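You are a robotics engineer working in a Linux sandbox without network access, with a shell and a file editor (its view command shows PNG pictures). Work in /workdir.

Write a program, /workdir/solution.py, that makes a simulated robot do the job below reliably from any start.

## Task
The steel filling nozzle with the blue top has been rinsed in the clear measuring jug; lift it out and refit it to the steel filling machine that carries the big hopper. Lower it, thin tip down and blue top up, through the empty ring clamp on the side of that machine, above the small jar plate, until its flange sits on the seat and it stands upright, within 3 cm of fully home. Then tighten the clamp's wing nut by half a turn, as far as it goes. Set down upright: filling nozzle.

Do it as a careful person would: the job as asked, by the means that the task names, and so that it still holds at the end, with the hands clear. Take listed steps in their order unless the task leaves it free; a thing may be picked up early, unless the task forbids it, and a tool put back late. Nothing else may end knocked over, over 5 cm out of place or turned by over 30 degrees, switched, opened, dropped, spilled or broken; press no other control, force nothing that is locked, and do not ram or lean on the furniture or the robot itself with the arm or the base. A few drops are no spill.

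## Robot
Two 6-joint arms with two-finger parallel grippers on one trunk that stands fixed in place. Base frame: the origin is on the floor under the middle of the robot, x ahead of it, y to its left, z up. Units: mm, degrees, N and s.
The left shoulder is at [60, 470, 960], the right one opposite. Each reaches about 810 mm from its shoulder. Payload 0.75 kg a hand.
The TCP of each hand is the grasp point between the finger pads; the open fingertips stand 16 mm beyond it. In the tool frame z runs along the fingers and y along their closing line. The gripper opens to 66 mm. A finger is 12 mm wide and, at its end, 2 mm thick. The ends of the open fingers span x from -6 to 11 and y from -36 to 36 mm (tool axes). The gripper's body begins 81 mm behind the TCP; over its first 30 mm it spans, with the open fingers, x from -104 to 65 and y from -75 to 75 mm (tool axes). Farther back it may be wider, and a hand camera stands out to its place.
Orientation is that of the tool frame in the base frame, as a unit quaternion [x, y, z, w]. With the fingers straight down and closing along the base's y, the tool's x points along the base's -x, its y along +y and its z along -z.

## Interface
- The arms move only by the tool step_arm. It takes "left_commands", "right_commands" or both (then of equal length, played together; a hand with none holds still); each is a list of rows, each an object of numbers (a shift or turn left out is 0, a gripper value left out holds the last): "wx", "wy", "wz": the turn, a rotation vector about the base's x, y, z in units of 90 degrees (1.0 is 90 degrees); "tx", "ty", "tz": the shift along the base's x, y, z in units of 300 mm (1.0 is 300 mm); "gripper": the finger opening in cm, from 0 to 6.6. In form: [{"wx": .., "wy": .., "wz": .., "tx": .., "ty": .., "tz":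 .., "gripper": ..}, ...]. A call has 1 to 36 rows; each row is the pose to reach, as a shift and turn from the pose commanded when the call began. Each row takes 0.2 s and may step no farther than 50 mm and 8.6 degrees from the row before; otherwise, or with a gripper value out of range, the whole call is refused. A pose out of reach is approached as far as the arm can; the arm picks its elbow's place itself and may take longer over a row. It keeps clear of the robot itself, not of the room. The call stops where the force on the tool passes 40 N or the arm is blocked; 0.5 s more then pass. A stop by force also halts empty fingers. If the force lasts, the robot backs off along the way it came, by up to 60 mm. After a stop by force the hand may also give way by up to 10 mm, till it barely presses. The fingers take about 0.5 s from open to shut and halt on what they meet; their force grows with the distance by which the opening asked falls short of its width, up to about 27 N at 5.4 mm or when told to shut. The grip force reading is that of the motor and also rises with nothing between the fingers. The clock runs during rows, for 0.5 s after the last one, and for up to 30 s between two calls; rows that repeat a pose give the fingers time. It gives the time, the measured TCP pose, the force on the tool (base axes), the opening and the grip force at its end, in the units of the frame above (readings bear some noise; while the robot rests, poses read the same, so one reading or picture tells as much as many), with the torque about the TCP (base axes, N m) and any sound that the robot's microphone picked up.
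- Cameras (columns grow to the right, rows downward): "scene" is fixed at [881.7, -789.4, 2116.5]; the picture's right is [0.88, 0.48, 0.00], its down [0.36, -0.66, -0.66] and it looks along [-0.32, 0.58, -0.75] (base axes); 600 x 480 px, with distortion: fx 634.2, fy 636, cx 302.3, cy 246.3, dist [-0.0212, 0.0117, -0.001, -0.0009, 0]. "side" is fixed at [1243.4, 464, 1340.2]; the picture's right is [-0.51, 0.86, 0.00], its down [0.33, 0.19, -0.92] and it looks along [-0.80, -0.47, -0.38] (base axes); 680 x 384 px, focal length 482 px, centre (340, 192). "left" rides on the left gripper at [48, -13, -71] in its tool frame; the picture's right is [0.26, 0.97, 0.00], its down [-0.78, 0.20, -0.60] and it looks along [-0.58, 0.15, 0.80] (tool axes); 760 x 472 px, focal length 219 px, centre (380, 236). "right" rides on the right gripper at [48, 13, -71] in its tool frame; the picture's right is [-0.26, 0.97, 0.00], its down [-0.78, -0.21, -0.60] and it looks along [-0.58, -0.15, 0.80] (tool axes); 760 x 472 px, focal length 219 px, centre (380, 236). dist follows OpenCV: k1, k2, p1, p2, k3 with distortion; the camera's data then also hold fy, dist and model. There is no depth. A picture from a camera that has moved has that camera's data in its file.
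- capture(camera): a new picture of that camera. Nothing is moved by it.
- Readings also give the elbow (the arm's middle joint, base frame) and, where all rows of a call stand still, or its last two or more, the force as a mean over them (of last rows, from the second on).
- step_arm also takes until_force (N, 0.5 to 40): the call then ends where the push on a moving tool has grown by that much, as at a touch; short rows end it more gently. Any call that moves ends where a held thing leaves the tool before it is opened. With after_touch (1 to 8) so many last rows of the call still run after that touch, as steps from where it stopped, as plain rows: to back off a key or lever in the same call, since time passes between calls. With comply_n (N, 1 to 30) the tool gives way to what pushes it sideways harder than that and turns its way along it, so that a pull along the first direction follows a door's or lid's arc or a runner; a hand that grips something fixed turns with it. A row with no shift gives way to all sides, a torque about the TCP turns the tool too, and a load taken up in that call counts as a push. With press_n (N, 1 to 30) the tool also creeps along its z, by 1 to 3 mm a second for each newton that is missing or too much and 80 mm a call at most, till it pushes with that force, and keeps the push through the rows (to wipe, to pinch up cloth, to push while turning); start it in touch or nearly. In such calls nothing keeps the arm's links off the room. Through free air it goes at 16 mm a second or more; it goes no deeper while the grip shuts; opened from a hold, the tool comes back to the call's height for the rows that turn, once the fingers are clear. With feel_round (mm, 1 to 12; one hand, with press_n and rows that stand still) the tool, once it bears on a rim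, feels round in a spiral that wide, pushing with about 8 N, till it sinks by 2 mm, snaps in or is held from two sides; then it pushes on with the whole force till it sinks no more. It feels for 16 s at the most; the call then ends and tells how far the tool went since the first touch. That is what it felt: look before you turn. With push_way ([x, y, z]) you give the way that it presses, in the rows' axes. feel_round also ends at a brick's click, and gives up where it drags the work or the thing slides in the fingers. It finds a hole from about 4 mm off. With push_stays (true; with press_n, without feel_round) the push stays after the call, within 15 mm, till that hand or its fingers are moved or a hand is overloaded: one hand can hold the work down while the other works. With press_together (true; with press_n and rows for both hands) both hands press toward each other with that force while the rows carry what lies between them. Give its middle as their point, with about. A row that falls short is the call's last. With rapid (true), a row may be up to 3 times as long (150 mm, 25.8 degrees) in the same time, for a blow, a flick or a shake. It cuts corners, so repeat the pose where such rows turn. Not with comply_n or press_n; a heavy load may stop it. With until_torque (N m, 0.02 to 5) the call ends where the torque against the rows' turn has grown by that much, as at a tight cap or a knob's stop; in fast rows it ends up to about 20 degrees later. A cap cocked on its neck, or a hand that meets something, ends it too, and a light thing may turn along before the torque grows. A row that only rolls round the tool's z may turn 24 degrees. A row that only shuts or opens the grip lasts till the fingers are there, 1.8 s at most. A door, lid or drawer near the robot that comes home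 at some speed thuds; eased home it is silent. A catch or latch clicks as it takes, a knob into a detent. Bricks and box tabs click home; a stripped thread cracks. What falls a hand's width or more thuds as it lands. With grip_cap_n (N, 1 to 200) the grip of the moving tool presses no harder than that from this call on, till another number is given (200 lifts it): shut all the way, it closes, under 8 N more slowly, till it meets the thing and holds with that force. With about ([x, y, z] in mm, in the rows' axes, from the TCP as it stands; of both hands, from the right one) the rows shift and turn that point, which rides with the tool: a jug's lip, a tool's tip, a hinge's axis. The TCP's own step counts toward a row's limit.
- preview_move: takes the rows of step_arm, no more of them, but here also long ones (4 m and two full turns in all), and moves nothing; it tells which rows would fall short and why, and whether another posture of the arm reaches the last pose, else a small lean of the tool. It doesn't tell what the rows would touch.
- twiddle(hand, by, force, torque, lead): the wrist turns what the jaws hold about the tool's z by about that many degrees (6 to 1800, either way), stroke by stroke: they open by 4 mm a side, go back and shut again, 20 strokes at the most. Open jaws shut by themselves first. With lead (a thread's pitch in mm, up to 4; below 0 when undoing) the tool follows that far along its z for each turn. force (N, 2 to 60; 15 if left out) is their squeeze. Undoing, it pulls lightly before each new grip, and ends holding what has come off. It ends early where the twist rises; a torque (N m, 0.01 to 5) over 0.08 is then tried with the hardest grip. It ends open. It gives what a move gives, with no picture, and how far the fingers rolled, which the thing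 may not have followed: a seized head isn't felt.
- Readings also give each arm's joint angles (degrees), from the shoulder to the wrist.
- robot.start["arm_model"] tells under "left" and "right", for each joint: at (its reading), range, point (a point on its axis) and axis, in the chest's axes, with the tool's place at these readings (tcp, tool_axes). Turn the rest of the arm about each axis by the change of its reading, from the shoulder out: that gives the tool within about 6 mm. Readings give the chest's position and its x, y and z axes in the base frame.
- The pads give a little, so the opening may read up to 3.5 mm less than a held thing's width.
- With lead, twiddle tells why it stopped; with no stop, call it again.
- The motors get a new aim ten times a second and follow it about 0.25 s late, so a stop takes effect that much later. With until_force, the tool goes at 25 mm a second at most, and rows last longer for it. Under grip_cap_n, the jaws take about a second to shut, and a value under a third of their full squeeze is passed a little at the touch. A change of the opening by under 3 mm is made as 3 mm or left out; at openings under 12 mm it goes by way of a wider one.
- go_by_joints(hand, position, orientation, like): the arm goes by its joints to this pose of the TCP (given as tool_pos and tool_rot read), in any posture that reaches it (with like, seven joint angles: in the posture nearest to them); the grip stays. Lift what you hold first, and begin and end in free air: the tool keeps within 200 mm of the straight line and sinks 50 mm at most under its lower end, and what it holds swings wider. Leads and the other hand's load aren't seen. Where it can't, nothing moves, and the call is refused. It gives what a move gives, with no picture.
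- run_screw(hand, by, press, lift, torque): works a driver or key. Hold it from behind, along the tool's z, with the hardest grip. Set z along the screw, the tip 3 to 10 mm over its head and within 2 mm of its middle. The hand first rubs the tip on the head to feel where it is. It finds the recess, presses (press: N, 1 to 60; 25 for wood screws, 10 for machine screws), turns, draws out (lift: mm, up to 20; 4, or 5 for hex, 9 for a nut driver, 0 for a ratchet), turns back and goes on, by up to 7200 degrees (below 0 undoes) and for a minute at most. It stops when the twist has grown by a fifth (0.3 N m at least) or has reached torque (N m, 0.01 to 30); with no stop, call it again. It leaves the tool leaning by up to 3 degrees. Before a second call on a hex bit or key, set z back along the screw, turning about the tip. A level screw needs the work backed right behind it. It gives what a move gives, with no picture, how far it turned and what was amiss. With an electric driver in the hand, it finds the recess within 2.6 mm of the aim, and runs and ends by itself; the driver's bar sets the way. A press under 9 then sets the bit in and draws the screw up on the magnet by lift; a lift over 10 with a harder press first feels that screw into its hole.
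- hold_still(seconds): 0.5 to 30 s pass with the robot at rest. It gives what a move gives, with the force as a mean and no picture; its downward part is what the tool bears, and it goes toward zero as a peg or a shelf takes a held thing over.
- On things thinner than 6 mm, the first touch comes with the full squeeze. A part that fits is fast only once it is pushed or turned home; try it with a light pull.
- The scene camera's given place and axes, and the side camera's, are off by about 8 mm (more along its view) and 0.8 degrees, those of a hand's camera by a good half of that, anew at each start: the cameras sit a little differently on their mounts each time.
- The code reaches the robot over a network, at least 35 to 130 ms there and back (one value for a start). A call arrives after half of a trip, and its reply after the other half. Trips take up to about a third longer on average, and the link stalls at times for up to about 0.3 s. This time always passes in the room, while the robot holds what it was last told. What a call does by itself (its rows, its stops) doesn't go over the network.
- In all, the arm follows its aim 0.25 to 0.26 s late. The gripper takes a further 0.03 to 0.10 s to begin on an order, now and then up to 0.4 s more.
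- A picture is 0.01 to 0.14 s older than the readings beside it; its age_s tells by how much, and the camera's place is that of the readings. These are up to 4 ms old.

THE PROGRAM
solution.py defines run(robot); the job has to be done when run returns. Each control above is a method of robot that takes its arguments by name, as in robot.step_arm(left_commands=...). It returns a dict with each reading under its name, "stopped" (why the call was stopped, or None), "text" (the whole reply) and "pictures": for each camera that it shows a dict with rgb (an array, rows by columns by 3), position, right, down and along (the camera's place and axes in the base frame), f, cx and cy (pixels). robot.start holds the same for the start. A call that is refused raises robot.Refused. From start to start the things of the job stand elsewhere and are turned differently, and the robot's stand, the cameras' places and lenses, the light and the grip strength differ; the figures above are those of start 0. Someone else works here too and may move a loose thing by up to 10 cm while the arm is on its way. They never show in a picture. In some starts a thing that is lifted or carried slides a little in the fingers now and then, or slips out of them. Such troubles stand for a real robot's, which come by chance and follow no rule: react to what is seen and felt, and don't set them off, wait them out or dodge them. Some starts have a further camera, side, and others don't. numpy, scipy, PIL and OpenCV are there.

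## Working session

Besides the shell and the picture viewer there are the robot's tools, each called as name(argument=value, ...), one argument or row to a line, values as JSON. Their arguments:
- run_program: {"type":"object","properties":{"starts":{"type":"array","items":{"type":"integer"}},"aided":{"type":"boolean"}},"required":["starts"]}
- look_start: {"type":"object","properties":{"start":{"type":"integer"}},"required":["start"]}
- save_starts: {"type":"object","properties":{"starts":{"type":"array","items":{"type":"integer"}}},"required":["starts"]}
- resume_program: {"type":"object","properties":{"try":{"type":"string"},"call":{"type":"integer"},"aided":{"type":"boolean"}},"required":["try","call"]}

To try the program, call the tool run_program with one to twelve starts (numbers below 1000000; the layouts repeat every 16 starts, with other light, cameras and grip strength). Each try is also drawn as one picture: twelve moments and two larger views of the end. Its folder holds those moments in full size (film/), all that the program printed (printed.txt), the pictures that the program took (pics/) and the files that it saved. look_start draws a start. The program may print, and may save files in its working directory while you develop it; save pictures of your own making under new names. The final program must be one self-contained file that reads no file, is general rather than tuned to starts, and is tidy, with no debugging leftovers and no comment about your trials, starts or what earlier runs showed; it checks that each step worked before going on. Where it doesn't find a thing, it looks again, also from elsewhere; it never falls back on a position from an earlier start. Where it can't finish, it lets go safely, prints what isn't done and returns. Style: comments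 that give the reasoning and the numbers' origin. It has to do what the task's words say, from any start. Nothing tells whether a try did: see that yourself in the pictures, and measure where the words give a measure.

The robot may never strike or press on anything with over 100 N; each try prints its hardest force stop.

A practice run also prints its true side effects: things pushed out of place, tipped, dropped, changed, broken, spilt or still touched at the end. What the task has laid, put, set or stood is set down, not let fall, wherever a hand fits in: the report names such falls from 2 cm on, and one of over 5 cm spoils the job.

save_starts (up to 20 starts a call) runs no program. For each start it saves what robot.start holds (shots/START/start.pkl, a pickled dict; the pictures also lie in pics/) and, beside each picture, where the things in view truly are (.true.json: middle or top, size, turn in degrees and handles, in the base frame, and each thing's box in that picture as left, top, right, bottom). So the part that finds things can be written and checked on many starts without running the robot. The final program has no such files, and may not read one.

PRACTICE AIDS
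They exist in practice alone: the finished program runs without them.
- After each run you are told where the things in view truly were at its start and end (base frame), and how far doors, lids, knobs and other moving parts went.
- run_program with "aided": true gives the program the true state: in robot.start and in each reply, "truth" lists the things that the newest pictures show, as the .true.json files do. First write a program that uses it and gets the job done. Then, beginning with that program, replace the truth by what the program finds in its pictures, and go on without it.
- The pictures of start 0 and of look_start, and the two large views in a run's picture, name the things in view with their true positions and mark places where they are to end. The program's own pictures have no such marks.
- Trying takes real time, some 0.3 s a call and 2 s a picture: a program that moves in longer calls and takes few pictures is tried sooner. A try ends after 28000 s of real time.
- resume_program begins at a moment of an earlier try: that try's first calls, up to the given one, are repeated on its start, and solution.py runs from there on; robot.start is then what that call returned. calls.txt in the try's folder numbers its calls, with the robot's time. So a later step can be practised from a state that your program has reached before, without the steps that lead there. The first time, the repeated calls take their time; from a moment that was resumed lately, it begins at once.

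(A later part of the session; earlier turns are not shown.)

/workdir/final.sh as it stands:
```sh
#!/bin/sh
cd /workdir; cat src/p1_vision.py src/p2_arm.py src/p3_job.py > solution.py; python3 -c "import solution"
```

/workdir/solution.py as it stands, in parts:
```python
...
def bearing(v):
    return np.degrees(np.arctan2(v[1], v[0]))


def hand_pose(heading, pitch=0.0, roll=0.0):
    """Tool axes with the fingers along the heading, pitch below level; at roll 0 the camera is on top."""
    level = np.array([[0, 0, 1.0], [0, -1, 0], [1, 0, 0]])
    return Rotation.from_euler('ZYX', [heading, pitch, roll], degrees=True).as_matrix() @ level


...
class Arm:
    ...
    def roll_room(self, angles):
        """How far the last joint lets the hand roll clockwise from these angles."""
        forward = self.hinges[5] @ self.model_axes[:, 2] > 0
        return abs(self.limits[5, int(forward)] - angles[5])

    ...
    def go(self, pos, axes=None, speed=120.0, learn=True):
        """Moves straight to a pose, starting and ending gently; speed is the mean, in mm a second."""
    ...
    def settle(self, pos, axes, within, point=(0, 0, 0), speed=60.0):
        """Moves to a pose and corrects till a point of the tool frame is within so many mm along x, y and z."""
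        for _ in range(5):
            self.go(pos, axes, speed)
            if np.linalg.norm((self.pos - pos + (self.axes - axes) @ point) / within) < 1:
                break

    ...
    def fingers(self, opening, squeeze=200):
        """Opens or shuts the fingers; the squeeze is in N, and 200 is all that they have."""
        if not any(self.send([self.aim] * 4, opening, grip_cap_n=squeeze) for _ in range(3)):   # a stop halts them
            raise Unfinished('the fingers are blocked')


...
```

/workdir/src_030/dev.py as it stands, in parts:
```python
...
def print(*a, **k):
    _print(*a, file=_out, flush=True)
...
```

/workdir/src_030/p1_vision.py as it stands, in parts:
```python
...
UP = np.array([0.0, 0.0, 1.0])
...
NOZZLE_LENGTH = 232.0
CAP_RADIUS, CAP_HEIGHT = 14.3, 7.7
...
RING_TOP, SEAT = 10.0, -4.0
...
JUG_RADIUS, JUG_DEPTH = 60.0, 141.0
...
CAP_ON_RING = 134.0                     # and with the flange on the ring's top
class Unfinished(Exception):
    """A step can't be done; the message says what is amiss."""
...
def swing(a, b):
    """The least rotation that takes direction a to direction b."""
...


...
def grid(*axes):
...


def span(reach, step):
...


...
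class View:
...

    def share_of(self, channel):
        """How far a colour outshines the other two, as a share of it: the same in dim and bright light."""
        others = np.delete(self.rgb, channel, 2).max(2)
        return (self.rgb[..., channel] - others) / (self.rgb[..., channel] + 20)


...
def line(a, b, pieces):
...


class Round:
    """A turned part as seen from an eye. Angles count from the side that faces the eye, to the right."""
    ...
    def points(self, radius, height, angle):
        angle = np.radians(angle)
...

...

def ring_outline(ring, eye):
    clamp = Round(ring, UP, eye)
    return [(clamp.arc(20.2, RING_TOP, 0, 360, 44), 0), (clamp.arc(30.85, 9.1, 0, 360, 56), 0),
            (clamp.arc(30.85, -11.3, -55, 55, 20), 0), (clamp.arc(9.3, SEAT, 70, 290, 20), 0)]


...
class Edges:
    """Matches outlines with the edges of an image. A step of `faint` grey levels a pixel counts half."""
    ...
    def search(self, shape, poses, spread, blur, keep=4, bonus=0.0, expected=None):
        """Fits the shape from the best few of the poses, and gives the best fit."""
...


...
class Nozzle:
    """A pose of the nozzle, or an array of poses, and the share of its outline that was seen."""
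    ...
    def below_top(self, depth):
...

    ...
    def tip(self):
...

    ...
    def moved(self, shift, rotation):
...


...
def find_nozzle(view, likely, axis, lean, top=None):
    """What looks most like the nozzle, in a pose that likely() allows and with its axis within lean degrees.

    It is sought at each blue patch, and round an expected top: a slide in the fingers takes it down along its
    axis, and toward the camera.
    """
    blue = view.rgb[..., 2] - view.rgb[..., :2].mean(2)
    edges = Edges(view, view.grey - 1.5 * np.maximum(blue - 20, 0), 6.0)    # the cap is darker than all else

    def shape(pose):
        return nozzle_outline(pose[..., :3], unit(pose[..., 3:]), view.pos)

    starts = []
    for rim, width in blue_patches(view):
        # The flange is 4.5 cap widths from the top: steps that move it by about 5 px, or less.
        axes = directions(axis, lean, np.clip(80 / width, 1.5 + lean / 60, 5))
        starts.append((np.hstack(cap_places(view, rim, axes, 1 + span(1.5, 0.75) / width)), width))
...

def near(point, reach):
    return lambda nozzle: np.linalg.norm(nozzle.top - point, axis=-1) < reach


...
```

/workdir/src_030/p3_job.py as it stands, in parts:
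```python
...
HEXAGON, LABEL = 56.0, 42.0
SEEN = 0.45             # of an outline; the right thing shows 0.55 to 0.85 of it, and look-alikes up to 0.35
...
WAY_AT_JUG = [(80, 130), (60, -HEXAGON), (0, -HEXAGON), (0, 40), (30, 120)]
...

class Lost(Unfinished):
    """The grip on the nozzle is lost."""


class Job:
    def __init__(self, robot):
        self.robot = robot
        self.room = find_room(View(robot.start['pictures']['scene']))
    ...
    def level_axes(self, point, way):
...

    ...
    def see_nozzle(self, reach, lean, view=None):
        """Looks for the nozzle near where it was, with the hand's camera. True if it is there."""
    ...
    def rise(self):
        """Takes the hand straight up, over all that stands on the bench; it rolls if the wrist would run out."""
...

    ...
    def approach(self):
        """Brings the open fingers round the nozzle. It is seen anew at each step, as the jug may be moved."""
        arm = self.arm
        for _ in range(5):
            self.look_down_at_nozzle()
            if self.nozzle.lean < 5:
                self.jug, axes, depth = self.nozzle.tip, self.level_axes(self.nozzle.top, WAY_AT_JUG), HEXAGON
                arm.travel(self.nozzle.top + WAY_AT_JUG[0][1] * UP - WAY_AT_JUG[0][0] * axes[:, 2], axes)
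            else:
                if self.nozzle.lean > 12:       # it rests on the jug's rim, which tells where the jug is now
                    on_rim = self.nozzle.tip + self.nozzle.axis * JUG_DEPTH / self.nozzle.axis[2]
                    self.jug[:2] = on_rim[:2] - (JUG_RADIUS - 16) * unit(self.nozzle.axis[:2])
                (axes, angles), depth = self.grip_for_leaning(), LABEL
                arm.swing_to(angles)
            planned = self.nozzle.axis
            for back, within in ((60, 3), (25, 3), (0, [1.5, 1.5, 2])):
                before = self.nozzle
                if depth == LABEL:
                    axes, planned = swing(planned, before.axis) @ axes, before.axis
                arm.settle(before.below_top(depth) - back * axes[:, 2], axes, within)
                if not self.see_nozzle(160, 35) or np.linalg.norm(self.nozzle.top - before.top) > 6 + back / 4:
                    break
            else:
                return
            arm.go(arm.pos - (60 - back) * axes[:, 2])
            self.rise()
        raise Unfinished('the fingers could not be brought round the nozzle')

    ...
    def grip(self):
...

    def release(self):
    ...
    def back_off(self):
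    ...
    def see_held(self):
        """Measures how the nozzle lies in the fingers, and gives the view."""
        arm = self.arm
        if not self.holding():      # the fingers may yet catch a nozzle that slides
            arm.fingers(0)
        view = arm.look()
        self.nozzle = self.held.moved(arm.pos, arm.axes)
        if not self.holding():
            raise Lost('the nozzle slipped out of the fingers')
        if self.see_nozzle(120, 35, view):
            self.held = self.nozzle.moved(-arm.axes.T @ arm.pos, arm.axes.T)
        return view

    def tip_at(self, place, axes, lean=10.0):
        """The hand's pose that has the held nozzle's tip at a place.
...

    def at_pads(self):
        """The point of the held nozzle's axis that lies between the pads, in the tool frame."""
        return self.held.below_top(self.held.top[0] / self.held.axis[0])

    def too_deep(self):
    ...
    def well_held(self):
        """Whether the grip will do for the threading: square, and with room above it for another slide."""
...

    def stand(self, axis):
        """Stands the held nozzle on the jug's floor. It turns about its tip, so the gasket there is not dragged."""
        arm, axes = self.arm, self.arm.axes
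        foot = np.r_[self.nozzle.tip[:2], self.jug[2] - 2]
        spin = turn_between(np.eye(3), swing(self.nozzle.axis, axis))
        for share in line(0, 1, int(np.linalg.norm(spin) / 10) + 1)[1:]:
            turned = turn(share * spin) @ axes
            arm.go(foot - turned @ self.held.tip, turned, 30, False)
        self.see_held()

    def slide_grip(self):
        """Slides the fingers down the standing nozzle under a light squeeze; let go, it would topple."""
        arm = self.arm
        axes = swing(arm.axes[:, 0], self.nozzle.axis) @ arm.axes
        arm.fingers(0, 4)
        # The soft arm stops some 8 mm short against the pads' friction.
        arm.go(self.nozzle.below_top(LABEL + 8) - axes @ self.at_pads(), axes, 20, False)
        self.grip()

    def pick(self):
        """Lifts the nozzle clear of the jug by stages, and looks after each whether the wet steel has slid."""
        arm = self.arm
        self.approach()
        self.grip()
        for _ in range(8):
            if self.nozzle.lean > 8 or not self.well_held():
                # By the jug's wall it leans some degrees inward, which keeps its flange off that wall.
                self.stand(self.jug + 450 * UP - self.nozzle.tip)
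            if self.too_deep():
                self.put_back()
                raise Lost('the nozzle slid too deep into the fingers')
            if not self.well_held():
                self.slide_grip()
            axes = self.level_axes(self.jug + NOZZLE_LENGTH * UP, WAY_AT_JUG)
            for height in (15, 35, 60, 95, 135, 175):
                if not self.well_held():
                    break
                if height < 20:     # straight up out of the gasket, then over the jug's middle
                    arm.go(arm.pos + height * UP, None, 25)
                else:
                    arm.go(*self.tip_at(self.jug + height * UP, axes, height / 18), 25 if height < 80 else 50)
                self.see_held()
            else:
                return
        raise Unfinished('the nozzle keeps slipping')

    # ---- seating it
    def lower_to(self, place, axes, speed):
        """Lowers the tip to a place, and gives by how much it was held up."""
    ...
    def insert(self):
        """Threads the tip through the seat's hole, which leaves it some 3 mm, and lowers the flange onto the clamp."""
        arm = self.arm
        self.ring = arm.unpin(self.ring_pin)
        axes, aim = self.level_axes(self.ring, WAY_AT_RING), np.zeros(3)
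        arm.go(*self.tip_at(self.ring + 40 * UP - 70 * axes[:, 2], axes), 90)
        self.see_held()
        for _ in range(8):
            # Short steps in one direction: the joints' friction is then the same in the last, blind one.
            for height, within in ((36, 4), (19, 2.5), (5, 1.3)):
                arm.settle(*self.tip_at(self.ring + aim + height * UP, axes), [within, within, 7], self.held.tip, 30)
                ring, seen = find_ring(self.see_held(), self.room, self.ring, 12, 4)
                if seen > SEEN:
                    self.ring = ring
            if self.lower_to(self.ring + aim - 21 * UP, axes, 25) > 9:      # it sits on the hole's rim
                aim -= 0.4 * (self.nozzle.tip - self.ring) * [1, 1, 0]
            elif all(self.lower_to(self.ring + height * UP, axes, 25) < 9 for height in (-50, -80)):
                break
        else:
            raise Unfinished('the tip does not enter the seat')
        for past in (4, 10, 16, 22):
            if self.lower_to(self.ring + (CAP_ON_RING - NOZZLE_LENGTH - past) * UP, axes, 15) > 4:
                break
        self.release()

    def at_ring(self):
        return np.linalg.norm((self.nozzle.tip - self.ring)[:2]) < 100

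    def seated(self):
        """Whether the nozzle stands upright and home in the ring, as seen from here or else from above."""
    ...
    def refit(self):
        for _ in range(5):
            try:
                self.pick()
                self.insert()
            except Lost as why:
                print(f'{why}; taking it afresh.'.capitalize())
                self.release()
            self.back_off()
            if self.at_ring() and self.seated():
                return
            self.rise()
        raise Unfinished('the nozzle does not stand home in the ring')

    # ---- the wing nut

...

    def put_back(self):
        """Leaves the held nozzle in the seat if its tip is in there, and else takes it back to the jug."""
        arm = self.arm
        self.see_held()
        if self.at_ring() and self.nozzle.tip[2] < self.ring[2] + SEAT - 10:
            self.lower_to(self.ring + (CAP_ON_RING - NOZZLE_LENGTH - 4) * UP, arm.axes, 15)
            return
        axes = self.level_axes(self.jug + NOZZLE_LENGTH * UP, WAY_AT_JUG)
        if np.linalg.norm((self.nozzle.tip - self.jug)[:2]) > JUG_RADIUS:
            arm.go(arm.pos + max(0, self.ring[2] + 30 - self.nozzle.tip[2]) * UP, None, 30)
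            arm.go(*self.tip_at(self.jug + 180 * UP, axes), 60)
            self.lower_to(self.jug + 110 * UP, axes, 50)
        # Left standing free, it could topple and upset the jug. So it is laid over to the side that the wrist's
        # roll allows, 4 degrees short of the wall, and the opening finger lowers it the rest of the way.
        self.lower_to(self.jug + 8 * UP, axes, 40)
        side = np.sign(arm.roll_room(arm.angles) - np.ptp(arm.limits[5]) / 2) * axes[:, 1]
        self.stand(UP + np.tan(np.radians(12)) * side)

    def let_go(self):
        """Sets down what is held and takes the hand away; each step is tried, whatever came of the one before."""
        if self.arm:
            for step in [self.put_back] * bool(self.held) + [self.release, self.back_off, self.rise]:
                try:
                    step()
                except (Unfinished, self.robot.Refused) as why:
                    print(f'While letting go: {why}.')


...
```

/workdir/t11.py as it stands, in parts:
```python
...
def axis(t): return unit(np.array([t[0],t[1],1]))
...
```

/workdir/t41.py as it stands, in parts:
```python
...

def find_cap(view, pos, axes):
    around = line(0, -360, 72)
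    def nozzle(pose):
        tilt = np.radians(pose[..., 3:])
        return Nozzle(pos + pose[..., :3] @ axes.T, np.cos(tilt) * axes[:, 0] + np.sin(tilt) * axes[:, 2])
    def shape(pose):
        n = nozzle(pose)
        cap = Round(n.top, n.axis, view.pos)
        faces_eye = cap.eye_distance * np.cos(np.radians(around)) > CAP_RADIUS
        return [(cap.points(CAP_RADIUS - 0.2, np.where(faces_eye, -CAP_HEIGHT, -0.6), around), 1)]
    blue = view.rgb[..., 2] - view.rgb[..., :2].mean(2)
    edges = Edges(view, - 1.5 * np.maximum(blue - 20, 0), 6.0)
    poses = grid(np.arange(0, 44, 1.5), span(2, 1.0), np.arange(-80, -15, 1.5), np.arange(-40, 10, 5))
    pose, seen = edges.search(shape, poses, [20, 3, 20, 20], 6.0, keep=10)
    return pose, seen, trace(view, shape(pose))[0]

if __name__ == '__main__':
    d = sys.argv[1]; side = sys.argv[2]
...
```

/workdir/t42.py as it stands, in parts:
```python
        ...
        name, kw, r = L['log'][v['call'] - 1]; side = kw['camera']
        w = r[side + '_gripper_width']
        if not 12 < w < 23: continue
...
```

```bash
cd /workdir; sed -i "s/w = r\[side + '_gripper_width'\]/w = next(l[2][side + '_gripper_width'] for l in L['log'][v['call'] - 1::-1] if side + '_gripper_width' in l[2])/" t42.py; python3 t42.py 024_start4 028_start4 029_start32 029_start33 029_start52 2>&1 | cut -c1-170
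```

```text
024_start4 17 w 19.9 cap [ 38.7  -0.5 -24.5   0.1] 0.74 lean 0.4 | full [ 38.7  -0.1 -26.1] [ 0.3 -0.2] 0.67 lean 0.2 | true 0
024_start4 29 w 17.2 cap [ 31.1  -0.6 -32.   -0.7] 0.66 lean 1.8 | full [ 31.3  -0.4 -33. ] [-0.4 -0.8] 0.51 lean 1.8 | true 2
024_start4 39 w 17.2 cap [ 31.2  -0.4 -32.1  -0.6] 0.71 lean 1.6 | full [ 31.3  -0.4 -33. ] [-0.3 -0.8] 0.48 lean 1.9 | true 2
024_start4 49 w 17.2 cap [ 31.3  -0.3 -32.5  -0.9] 0.71 lean 10.1 | full [ 31.5  -0.3 -33.4] [-0.3 -1.3] 0.48 lean 10.4 | true 10
024_start4 59 w 17.0 cap [ 31.2  -0.3 -33.   -1.3] 0.71 lean 9.7 | full [ 31.3  -0.2 -33.8] [-0.2 -1.7] 0.47 lean 10.1 | true 10
024_start4 69 w 16.0 cap [ 27.7  -0.3 -39.1  -0.9] 0.69 lean 9.0 | full [ 27.9  -0.2 -39.1] [-0.2 -0.6] 0.37 lean 8.7 | true 9
024_start4 81 w 15.8 cap [ 28.   -0.4 -38.9  -0.4] 0.69 lean 8.7 | full [ 28.1  -0.3 -39. ] [-0.2  0. ] 0.40 lean 8.2 | true 8
024_start4 92 w 15.8 cap [ 28.2  -0.3 -38.9   0.5] 0.69 lean 8.3 | full [ 28.2  -0.4 -38.7] [-0.2  0.9] 0.40 lean 7.9 | true 8
024_start4 102 w 15.5 cap [ 28.5  -0.3 -39.1   0.3] 0.70 lean 8.2 | full [ 28.7  -0.1 -39.2] [0.4 1.7] 0.39 lean 6.8 | true 8
024_start4 114 w 15.5 cap [ 28.6  -0.3 -39.4   0.7] 0.67 lean 2.9 | full [ 30.1  -0.2 -40. ] [-0.2  0.3] 0.40 lean 2.5 | true 3
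028_start4 16 w 19.5 cap [ 38.9  -1.1 -27.3  -0.1] 0.71 lean 0.3 | full [ 39.   -1.2 -29. ] [-1.  -0.2] 0.60 lean 0.7 | true 1
028_start4 43 w 21.4 cap [ 39.4  -0.5 -20.4 -11.6] 0.76 lean 5.2 | full [ 39.6  -0.6 -21.8] [ -0.6 -12.1] 0.57 lean 5.8 | true 6
028_start4 55 w 21.0 cap [ 37.9  -0.4 -12.7  -0.4] 0.77 lean 0.8 | full [ 37.8  -0.3 -14.5] [-0.2 -0.7] 0.71 lean 0.4 | true 0
028_start4 65 w 19.7 cap [ 33.2  -0.4 -20.9  -3. ] 0.71 lean 9.4 | full [ 33.3  -0.4 -22.1] [-0.3 -3.4] 0.56 lean 9.8 | true 10
028_start4 76 w 19.7 cap [ 33.2  -0.2 -22.7  -4.3] 0.71 lean 9.1 | full [ 33.   -0.2 -23.4] [-0.1 -5.1] 0.57 lean 9.9 | true 10
028_start4 86 w 19.5 cap [ 33.1  -0.2 -23.2  -4.8] 0.72 lean 8.6 | full [ 32.9  -0.3 -23.9] [-0.1 -5.7] 0.58 lean 9.5 | true 10
028_start4 96 w 19.5 cap [ 32.9  -0.2 -24.2  -6.4] 0.71 lean 9.2 | full [ 33.   -0.3 -25.2] [-0.1 -7.1] 0.58 lean 9.9 | true 10
028_start4 107 w 18.9 cap [ 29.4  -0.2 -30.5  -9.4] 0.68 lean 9.1 | full [ 29.5  -0.2 -31.2] [-0.1 -9.6] 0.49 lean 9.4 | true 9
028_start4 117 w 18.9 cap [ 29.2  -0.2 -32.  -10.8] 0.71 lean 9.6 | full [ 29.2  -0.2 -32.5] [ -0.1 -11.3] 0.50 lean 10.1 | true 10
028_start4 129 w 18.9 cap [ 29.   -0.2 -32.1 -11.2] 0.70 lean 9.4 | full [ 29.   -0.1 -32. ] [  0.1 -11.3] 0.47 lean 9.5 | true 10
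028_start4 139 w 18.9 cap [ 28.8  -0.2 -33.  -12.3] 0.68 lean 9.5 | full [ 28.8  -0.4 -32.8] [ -0.1 -12.4] 0.47 lean 9.5 | true 10
028_start4 150 w 16.4 cap [ 18.5  -0.3 -46.5 -19. ] 0.57 lean 6.8 | full [ 26.2   0.4 -48.6] [  2.2 -17.4] 0.37 lean 6.2 | true 4
029_start32 17 w 19.9 cap [ 32.5   0.3 -18.3   0.1] 0.75 lean 0.3 | full [ 32.6  -0.  -19.7] [ 0.1 -0.1] 0.63 lean 0.3 | true 0
029_start32 27 w 19.9 cap [ 32.6   0.1 -18.7   0.5] 0.78 lean 0.4 | full [ 32.6  -0.1 -19.8] [ 0.1 -0.1] 0.63 lean 0.2 | true 0
029_start32 37 w 19.9 cap [ 32.9   0.1 -19.2   0.8] 0.83 lean 6.5 | full [ 32.7  -0.2 -19.9] [-0.  -0.2] 0.60 lean 7.6 | true 8
029_start33 18 w 20.0 cap [ 35.9   0.4 -17.9   0.3] 0.79 lean 0.6 | full [ 35.9  -0.  -19.4] [-0.1 -0.3] 0.62 lean 0.4 | true 0
029_start33 28 w 19.6 cap [ 34.4   0.5 -21.5  -1.1] 0.78 lean 3.3 | full [ 34.5   0.2 -22.9] [ 0.3 -1.5] 0.58 lean 3.7 | true 4
029_start33 39 w 19.2 cap [ 33.1   0.5 -24.9  -2.3] 0.76 lean 8.6 | full [ 33.8  -0.  -26.6] [ 0.2 -2.6] 0.54 lean 8.9 | true 9
029_start33 50 w 18.0 cap [ 30.6   0.3 -30.5  -2.6] 0.71 lean 6.2 | full [ 30.8   0.2 -31.5] [ 0.4 -2.9] 0.54 lean 6.5 | true 7
029_start33 62 w 18.0 cap [ 30.5   0.3 -32.   -4.5] 0.72 lean 4.1 | full [ 30.4   0.4 -31.7] [ 0.3 -4.1] 0.50 lean 3.8 | true 4
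029_start52 17 w 19.4 cap [ 31.1  -0.7 -19.4   0.1] 0.76 lean 0.5 | full [ 31.   -0.5 -20.6] [-0.4 -0.2] 0.55 lean 0.3 | true 0
029_start52 27 w 19.4 cap [ 31.   -0.8 -19.5   0.1] 0.76 lean 0.5 | full [ 31.   -0.5 -20.7] [-0.3 -0.2] 0.58 lean 0.1 | true 0
029_start52 40 w 19.0 cap [ 29.9  -0.7 -22.9  -1.5] 0.74 lean 9.5 | full [ 30.   -1.  -23.1] [-0.4 -1. ] 0.46 lean 9.0 | true 10
```

```bash
cd /workdir; python3 - <<'EOF'
def sub(path, old, new):
    s = open(path).read(); assert s.count(old) == 1, (path, old, s.count(old)); open(path, 'w').write(s.replace(old, new))
P1, P3 = 'src/p1_vision.py', 'src/p3_job.py'
sub(P1, '''def ring_outline(ring, eye):
''', '''def cap_outline(top, axis, eye):
    """The cap alone, all round, which also holds for an eye right above it."""
    cap, angle = Round(top, axis, eye), line(0, -360, 72)
    faces_eye = cap.eye_distance * np.cos(np.radians(angle)) > CAP_RADIUS
    return [(cap.points(CAP_RADIUS - 0.2, np.where(faces_eye, -CAP_HEIGHT, -0.6), angle), 1)]


def ring_outline(ring, eye):
''')
sub(P1, '''    def share_of(self, channel):
''', '''    def blueness(self):
        """How far blue outshines the other colours, beyond the 20 levels that a colour cast may give."""
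        return np.maximum(self.rgb[..., 2] - self.rgb[..., :2].mean(2) - 20, 0)

    def share_of(self, channel):
''')
sub(P1, '''    blue = view.rgb[..., 2] - view.rgb[..., :2].mean(2)
    edges = Edges(view, view.grey - 1.5 * np.maximum(blue - 20, 0), 6.0)    # the cap is darker than all else
''', '''    edges = Edges(view, view.grey - 1.5 * view.blueness(), 6.0)     # the cap is darker than all else
''')
sub(P1, '''def near(point, reach):
''', '''def find_cap(view, pos, axes):
    """The nozzle deep in the fingers of a hand at this pose, where its cap hides the rest from the camera.

    So close by, the cap's outline tells the tilt to a degree. The fingers keep the axis in their middle plane.
    """
    def top_and_axis(pose):
        tilt = np.radians(pose[..., 3:])
        return pos + pose[..., :3] @ axes.T, np.cos(tilt) * axes[:, 0] + np.sin(tilt) * axes[:, 2]

    poses = grid(np.arange(0, 44, 1.5), span(2, 1.0), np.arange(-80, -15, 1.5), np.arange(-40, 10, 5))
    pose, seen = Edges(view, -view.blueness(), 4.0).search(lambda pose: cap_outline(*top_and_axis(pose), view.pos),
                                                           poses, [20, 3, 20, 20], 6.0, keep=10)
    return Nozzle(*top_and_axis(pose), seen)


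def near(point, reach):
''')

sub(P3, '''        if self.see_nozzle(120, 35, view):
            self.held = self.nozzle.moved(-arm.axes.T @ arm.pos, arm.axes.T)
        return view
''', '''        if not self.see_nozzle(120, 35, view):
            cap = find_cap(view, arm.pos, arm.axes)
            self.nozzle = cap if cap.seen > SEEN else Nozzle(self.nozzle.top, self.nozzle.axis)
        self.held = self.nozzle.moved(-arm.axes.T @ arm.pos, arm.axes.T)
        return view
''')
s = open(P3).read()
a, b = s.index('    def at_pads(self):'), s.index('    def stand(self, axis):')
s = s[:a] + '''    def too_high(self):
        """Whether the fingers are so near the top that the next slide would lose it."""
        return self.held.top[0] < LABEL - 12

    def badly_held(self, gap=52):
        """Whether only a fresh grip will do; gap is the least distance from the camera to the nozzle's axis.

        The fingers form a V, so each slip drives the nozzle toward the palm. From 52 mm on its cap begins to hide
        the ring, and from 40 its own flange. Tilted over 10 degrees the other way, it would bring the wrist down.
        """
        distance = np.linalg.norm(np.cross(self.arm.camera_pos - self.held.top, self.held.axis))
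        return not self.held.seen or distance < gap or self.held.axis[2] > np.sin(np.radians(10))

''' + s[b:]
open(P3, 'w').write(s)
sub(P3, '''        axes = swing(arm.axes[:, 0], self.nozzle.axis) @ arm.axes
        arm.fingers(0, 4)
        # The soft arm stops some 8 mm short against the pads' friction.
        arm.go(self.nozzle.below_top(LABEL + 8) - axes @ self.at_pads(), axes, 20, False)
        self.grip()
''', '''        axes = swing(arm.axes[:, 0], self.nozzle.axis) @ arm.axes
        at_pads = self.held.below_top(self.held.top[0] / self.held.axis[0])
        arm.fingers(0, 4)
        # The soft arm stops some 8 mm short against the pads' friction.
        arm.go(self.nozzle.below_top(LABEL + 8) - axes @ at_pads, axes, 20, False)
        self.grip()

    def put_back(self):
        """Takes the held nozzle back to the jug, to be let go there."""
        arm, axes = self.arm, self.level_axes(self.jug + NOZZLE_LENGTH * UP, WAY_AT_JUG)
        if np.linalg.norm((self.nozzle.tip - self.jug)[:2]) > JUG_RADIUS:
            arm.go(arm.pos + max(0, self.ring[2] + 30 - self.nozzle.tip[2]) * UP, None, 30)
            arm.go(*self.tip_at(self.jug + 180 * UP, axes), 60)
            self.see_held()
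            self.lower_to(self.jug + 110 * UP, axes, 50)
        # Left standing free, it could topple and upset the jug. So it is laid over to the side that the wrist's
        # roll allows, 4 degrees short of the wall, and the opening finger lowers it the rest of the way.
        self.lower_to(self.jug + 8 * UP, axes, 40)
        side = np.sign(arm.roll_room(arm.angles) - np.ptp(arm.limits[5]) / 2) * axes[:, 1]
        self.stand(UP + np.tan(np.radians(12)) * side)
''')
sub(P3, '''            if self.nozzle.lean > 8 or not self.well_held():
                # By the jug's wall it leans some degrees inward, which keeps its flange off that wall.
                self.stand(self.jug + 450 * UP - self.nozzle.tip)
            if self.too_deep():
                self.put_back()
                raise Lost('the nozzle slid too deep into the fingers')
            if not self.well_held():
                self.slide_grip()
            axes = self.level_axes(self.jug + NOZZLE_LENGTH * UP, WAY_AT_JUG)
            for height in (15, 35, 60, 95, 135, 175):
                if not self.well_held():
                    break
''', '''            if self.nozzle.lean > 8 or self.too_high() or self.badly_held():
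                # By the jug's wall it leans some degrees inward, which keeps its flange off that wall.
                self.stand(self.jug + 450 * UP - self.nozzle.tip)
            if self.badly_held():
                raise BadGrip('the nozzle has shifted too far in the fingers')
            if self.too_high():
                self.slide_grip()
            axes = self.level_axes(self.jug + NOZZLE_LENGTH * UP, WAY_AT_JUG)
            for height in (15, 35, 60, 95, 135, 175):
                if self.too_high() or self.badly_held():
                    break
''')
sub(P3, '''        raise Unfinished('the nozzle keeps slipping')
''', '''        raise BadGrip('the nozzle keeps sliding')
''')
sub(P3, '''class Lost(Unfinished):
    """The grip on the nozzle is lost."""
''', '''class Lost(Unfinished):
    """The nozzle is no longer in the fingers."""


class BadGrip(Unfinished):
    """The nozzle is still held, but the job can't go on with this grip."""
''')
sub(P3, '''        for _ in range(8):
            # Short steps in one direction''', '''        for _ in range(5):
            # Short steps in one direction''')
sub(P3, '''                if seen > SEEN:
                    self.ring = ring
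            if self.lower_to''', '''                if seen > SEEN:
                    self.ring = ring
                if self.badly_held(40):
                    raise BadGrip('the nozzle has shifted too far in the fingers')
            if self.lower_to''')
sub(P3, '''            raise Unfinished('the tip does not enter the seat')
''', '''            raise BadGrip('the tip does not enter the seat')
''')
sub(P3, '''                break
        self.release()

    def at_ring''', '''                break

    def at_ring''')
sub(P3, '''            try:
                self.pick()
                self.insert()
            except Lost as why:
                print(f'{why}; taking it afresh.'.capitalize())
                self.release()
            self.back_off()
''', '''            try:
                try:
                    self.pick()
                    self.insert()
                except BadGrip as why:
                    print(f'Putting the nozzle back for a fresh grip: {why}.')
                    self.put_back()
            except Lost as why:
                print(f'Looking for the nozzle: {why}.')
            self.release()
            self.back_off()
''')
s = open(P3).read()
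a, b = s.rindex('    def put_back(self):'), s.index('    def let_go(self):')
s = s[:a] + '''    def set_down(self):
        """Leaves the held nozzle in the seat if its tip is in there, and else in the jug."""
        self.see_held()
        if self.at_ring() and self.nozzle.tip[2] < self.ring[2] + SEAT - 10:
            self.lower_to(self.ring + (CAP_ON_RING - NOZZLE_LENGTH - 4) * UP, self.arm.axes, 15)
        else:
            self.put_back()

''' + s[b:]
s = s.replace("[self.put_back] * bool(self.held)", "[self.set_down] * bool(self.held)")
s = s.replace("raise Lost('the nozzle slipped out of the fingers')", "raise Lost('it slipped out of the fingers')")
open(P3, 'w').write(s)
EOF
./final.sh; awk 'length > 120 {print FILENAME": "FNR": "length}' solution.py; grep -h "nozzle \[.*range 5" runs/027_*/dev.txt | awk '{print $(NF-3)}' | sort -n | awk '{a[NR]=$1} END {print NR, a[1], a[2], a[3], a[5], a[10], a[int(NR/2)]}'; sed -n '/def pick/,/def at_ring/p' src/p3_job.py
```

```text
252 0.59 0.60 0.60 0.60 0.62 0.72
    def pick(self):
        """Lifts the nozzle clear of the jug by stages, and looks after each whether the wet steel has slid."""
        arm = self.arm
        self.approach()
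        self.grip()
        for _ in range(8):
            if self.nozzle.lean > 8 or self.too_high() or self.badly_held():
                # By the jug's wall it leans some degrees inward, which keeps its flange off that wall.
                self.stand(self.jug + 450 * UP - self.nozzle.tip)
            if self.badly_held():
                raise BadGrip('the nozzle has shifted too far in the fingers')
            if self.too_high():
                self.slide_grip()
            axes = self.level_axes(self.jug + NOZZLE_LENGTH * UP, WAY_AT_JUG)
            for height in (15, 35, 60, 95, 135, 175):
                if self.too_high() or self.badly_held():
                    break
                if height < 20:     # straight up out of the gasket, then over the jug's middle
                    arm.go(arm.pos + height * UP, None, 25)
                else:
                    arm.go(*self.tip_at(self.jug + height * UP, axes, height / 18), 25 if height < 80 else 50)
                self.see_held()
            else:
                return
        raise BadGrip('the nozzle keeps sliding')

    # ---- seating it

    def lower_to(self, place, axes, speed):
        """Lowers the tip to a place, and gives by how much it was held up."""
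        # The tube has 2 mm of play in the seat and jams if it leans more, so the deeper it is, the less it may lean.
        lean = np.degrees(2 / max(self.ring[2] - place[2], 12))
        self.arm.go(*self.tip_at(place, axes, lean), speed, False)
        self.see_held()
        return self.nozzle.tip[2] - place[2]

    def insert(self):
        """Threads the tip through the seat's hole, which leaves it some 3 mm, and lowers the flange onto the clamp."""
        arm = self.arm
        self.ring = arm.unpin(self.ring_pin)
        axes, aim = self.level_axes(self.ring, WAY_AT_RING), np.zeros(3)
        arm.go(*self.tip_at(self.ring + 40 * UP - 70 * axes[:, 2], axes), 90)
        self.see_held()
        for _ in range(5):
            # Short steps in one direction: the joints' friction is then the same in the last, blind one.
            for height, within in ((36, 4), (19, 2.5), (5, 1.3)):
                arm.settle(*self.tip_at(self.ring + aim + height * UP, axes), [within, within, 7], self.held.tip, 30)
                ring, seen = find_ring(self.see_held(), self.room, self.ring, 12, 4)
                if seen > SEEN:
                    self.ring = ring
                if self.badly_held(40):
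                    raise BadGrip('the nozzle has shifted too far in the fingers')
            if self.lower_to(self.ring + aim - 21 * UP, axes, 25) > 9:      # it sits on the hole's rim
                aim -= 0.4 * (self.nozzle.tip - self.ring) * [1, 1, 0]
            elif all(self.lower_to(self.ring + height * UP, axes, 25) < 9 for height in (-50, -80)):
                break
        else:
            raise BadGrip('the tip does not enter the seat')
        for past in (4, 10, 16, 22):
            if self.lower_to(self.ring + (CAP_ON_RING - NOZZLE_LENGTH - past) * UP, axes, 15) > 4:
                break

    def at_ring(self):
```

```bash
cd /workdir; python3 - <<'EOF'
P3 = 'src/p3_job.py'
s = open(P3).read()
a, b = s.index('    def pick(self):'), s.index('    # ---- seating it')
s = s[:a] + '''    def lift(self):
        """Lifts the nozzle by stages, and looks after each whether the wet steel has slid. True if it is out."""
        arm, axes = self.arm, self.level_axes(self.jug + NOZZLE_LENGTH * UP, WAY_AT_JUG)
        for height in (15, 35, 60, 95, 135, 175):
            if height < 20:     # straight up out of the gasket, then over the jug's middle
                arm.go(arm.pos + height * UP, None, 25)
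            else:
                arm.go(*self.tip_at(self.jug + height * UP, axes, height / 18), 25 if height < 80 else 50)
            self.see_held()
            if self.too_high() or self.badly_held():
                return False
        return True

    def pick(self):
        self.approach()
        self.grip()
        for _ in range(12):
            if self.nozzle.lean > 8 or self.too_high() or self.badly_held():
                # By the jug's wall it leans some degrees inward, which keeps its flange off that wall.
                self.stand(self.jug + 450 * UP - self.nozzle.tip)
            if self.badly_held():
                break
            if self.too_high():
                self.slide_grip()
            elif self.lift():
                return
        raise BadGrip('the nozzle has shifted too far in the fingers')

''' + s[b:]
old = '''            if self.at_ring() and self.seated():
                return
            self.rise()
        raise Unfinished('the nozzle does not stand home in the ring')
'''
new = '''            if self.at_ring():
                break
            self.rise()
        else:
            raise Unfinished('the nozzle could not be kept in the fingers')
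        if not self.seated():
            raise Unfinished('the nozzle does not stand home in the ring')
'''
assert s.count(old) == 1; s = s.replace(old, new)
open(P3, 'w').write(s)
EOF
cat > src/x8.py <<'EOF'

# practice only: take the nozzle with the fingers slanted, as after slides that tilt it
_app = Job.approach
_once = []
def _app2(s):
    _app(s); arm = s.arm
    if _once: return
    _once.append(1)
    rng = np.random.default_rng(int(np.asarray(s.robot.start['pictures']['scene']['rgb']).sum()))
    slant = rng.uniform(*SLANT)
    axes = hand_pose(bearing(arm.axes[:, 2]), slant)
    arm.settle(s.nozzle.below_top(DEPTH) + DEEP * axes[:, 2], axes, 2); s.see_nozzle(60, 35); print('PRACTICE slant %.0f' % slant)
Job.approach = _app2
SLANT, DEPTH, DEEP = (9, 15), 50, 0
EOF
./build.sh; cat src/x8.py >> solution.py; python3 -c "import solution"; sed -n '/def refit/,/the wing nut/p' src/p3_job.py
```

```text
    def refit(self):
        for _ in range(5):
            try:
                try:
                    self.pick()
                    self.insert()
                except BadGrip as why:
                    print(f'Putting the nozzle back for a fresh grip: {why}.')
                    self.put_back()
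            except Lost as why:
                print(f'Looking for the nozzle: {why}.')
            self.release()
            self.back_off()
            if self.at_ring():
                break
            self.rise()
        else:
            raise Unfinished('the nozzle could not be kept in the fingers')
        if not self.seated():
            raise Unfinished('the nozzle does not stand home in the ring')

    # ---- the wing nut
```

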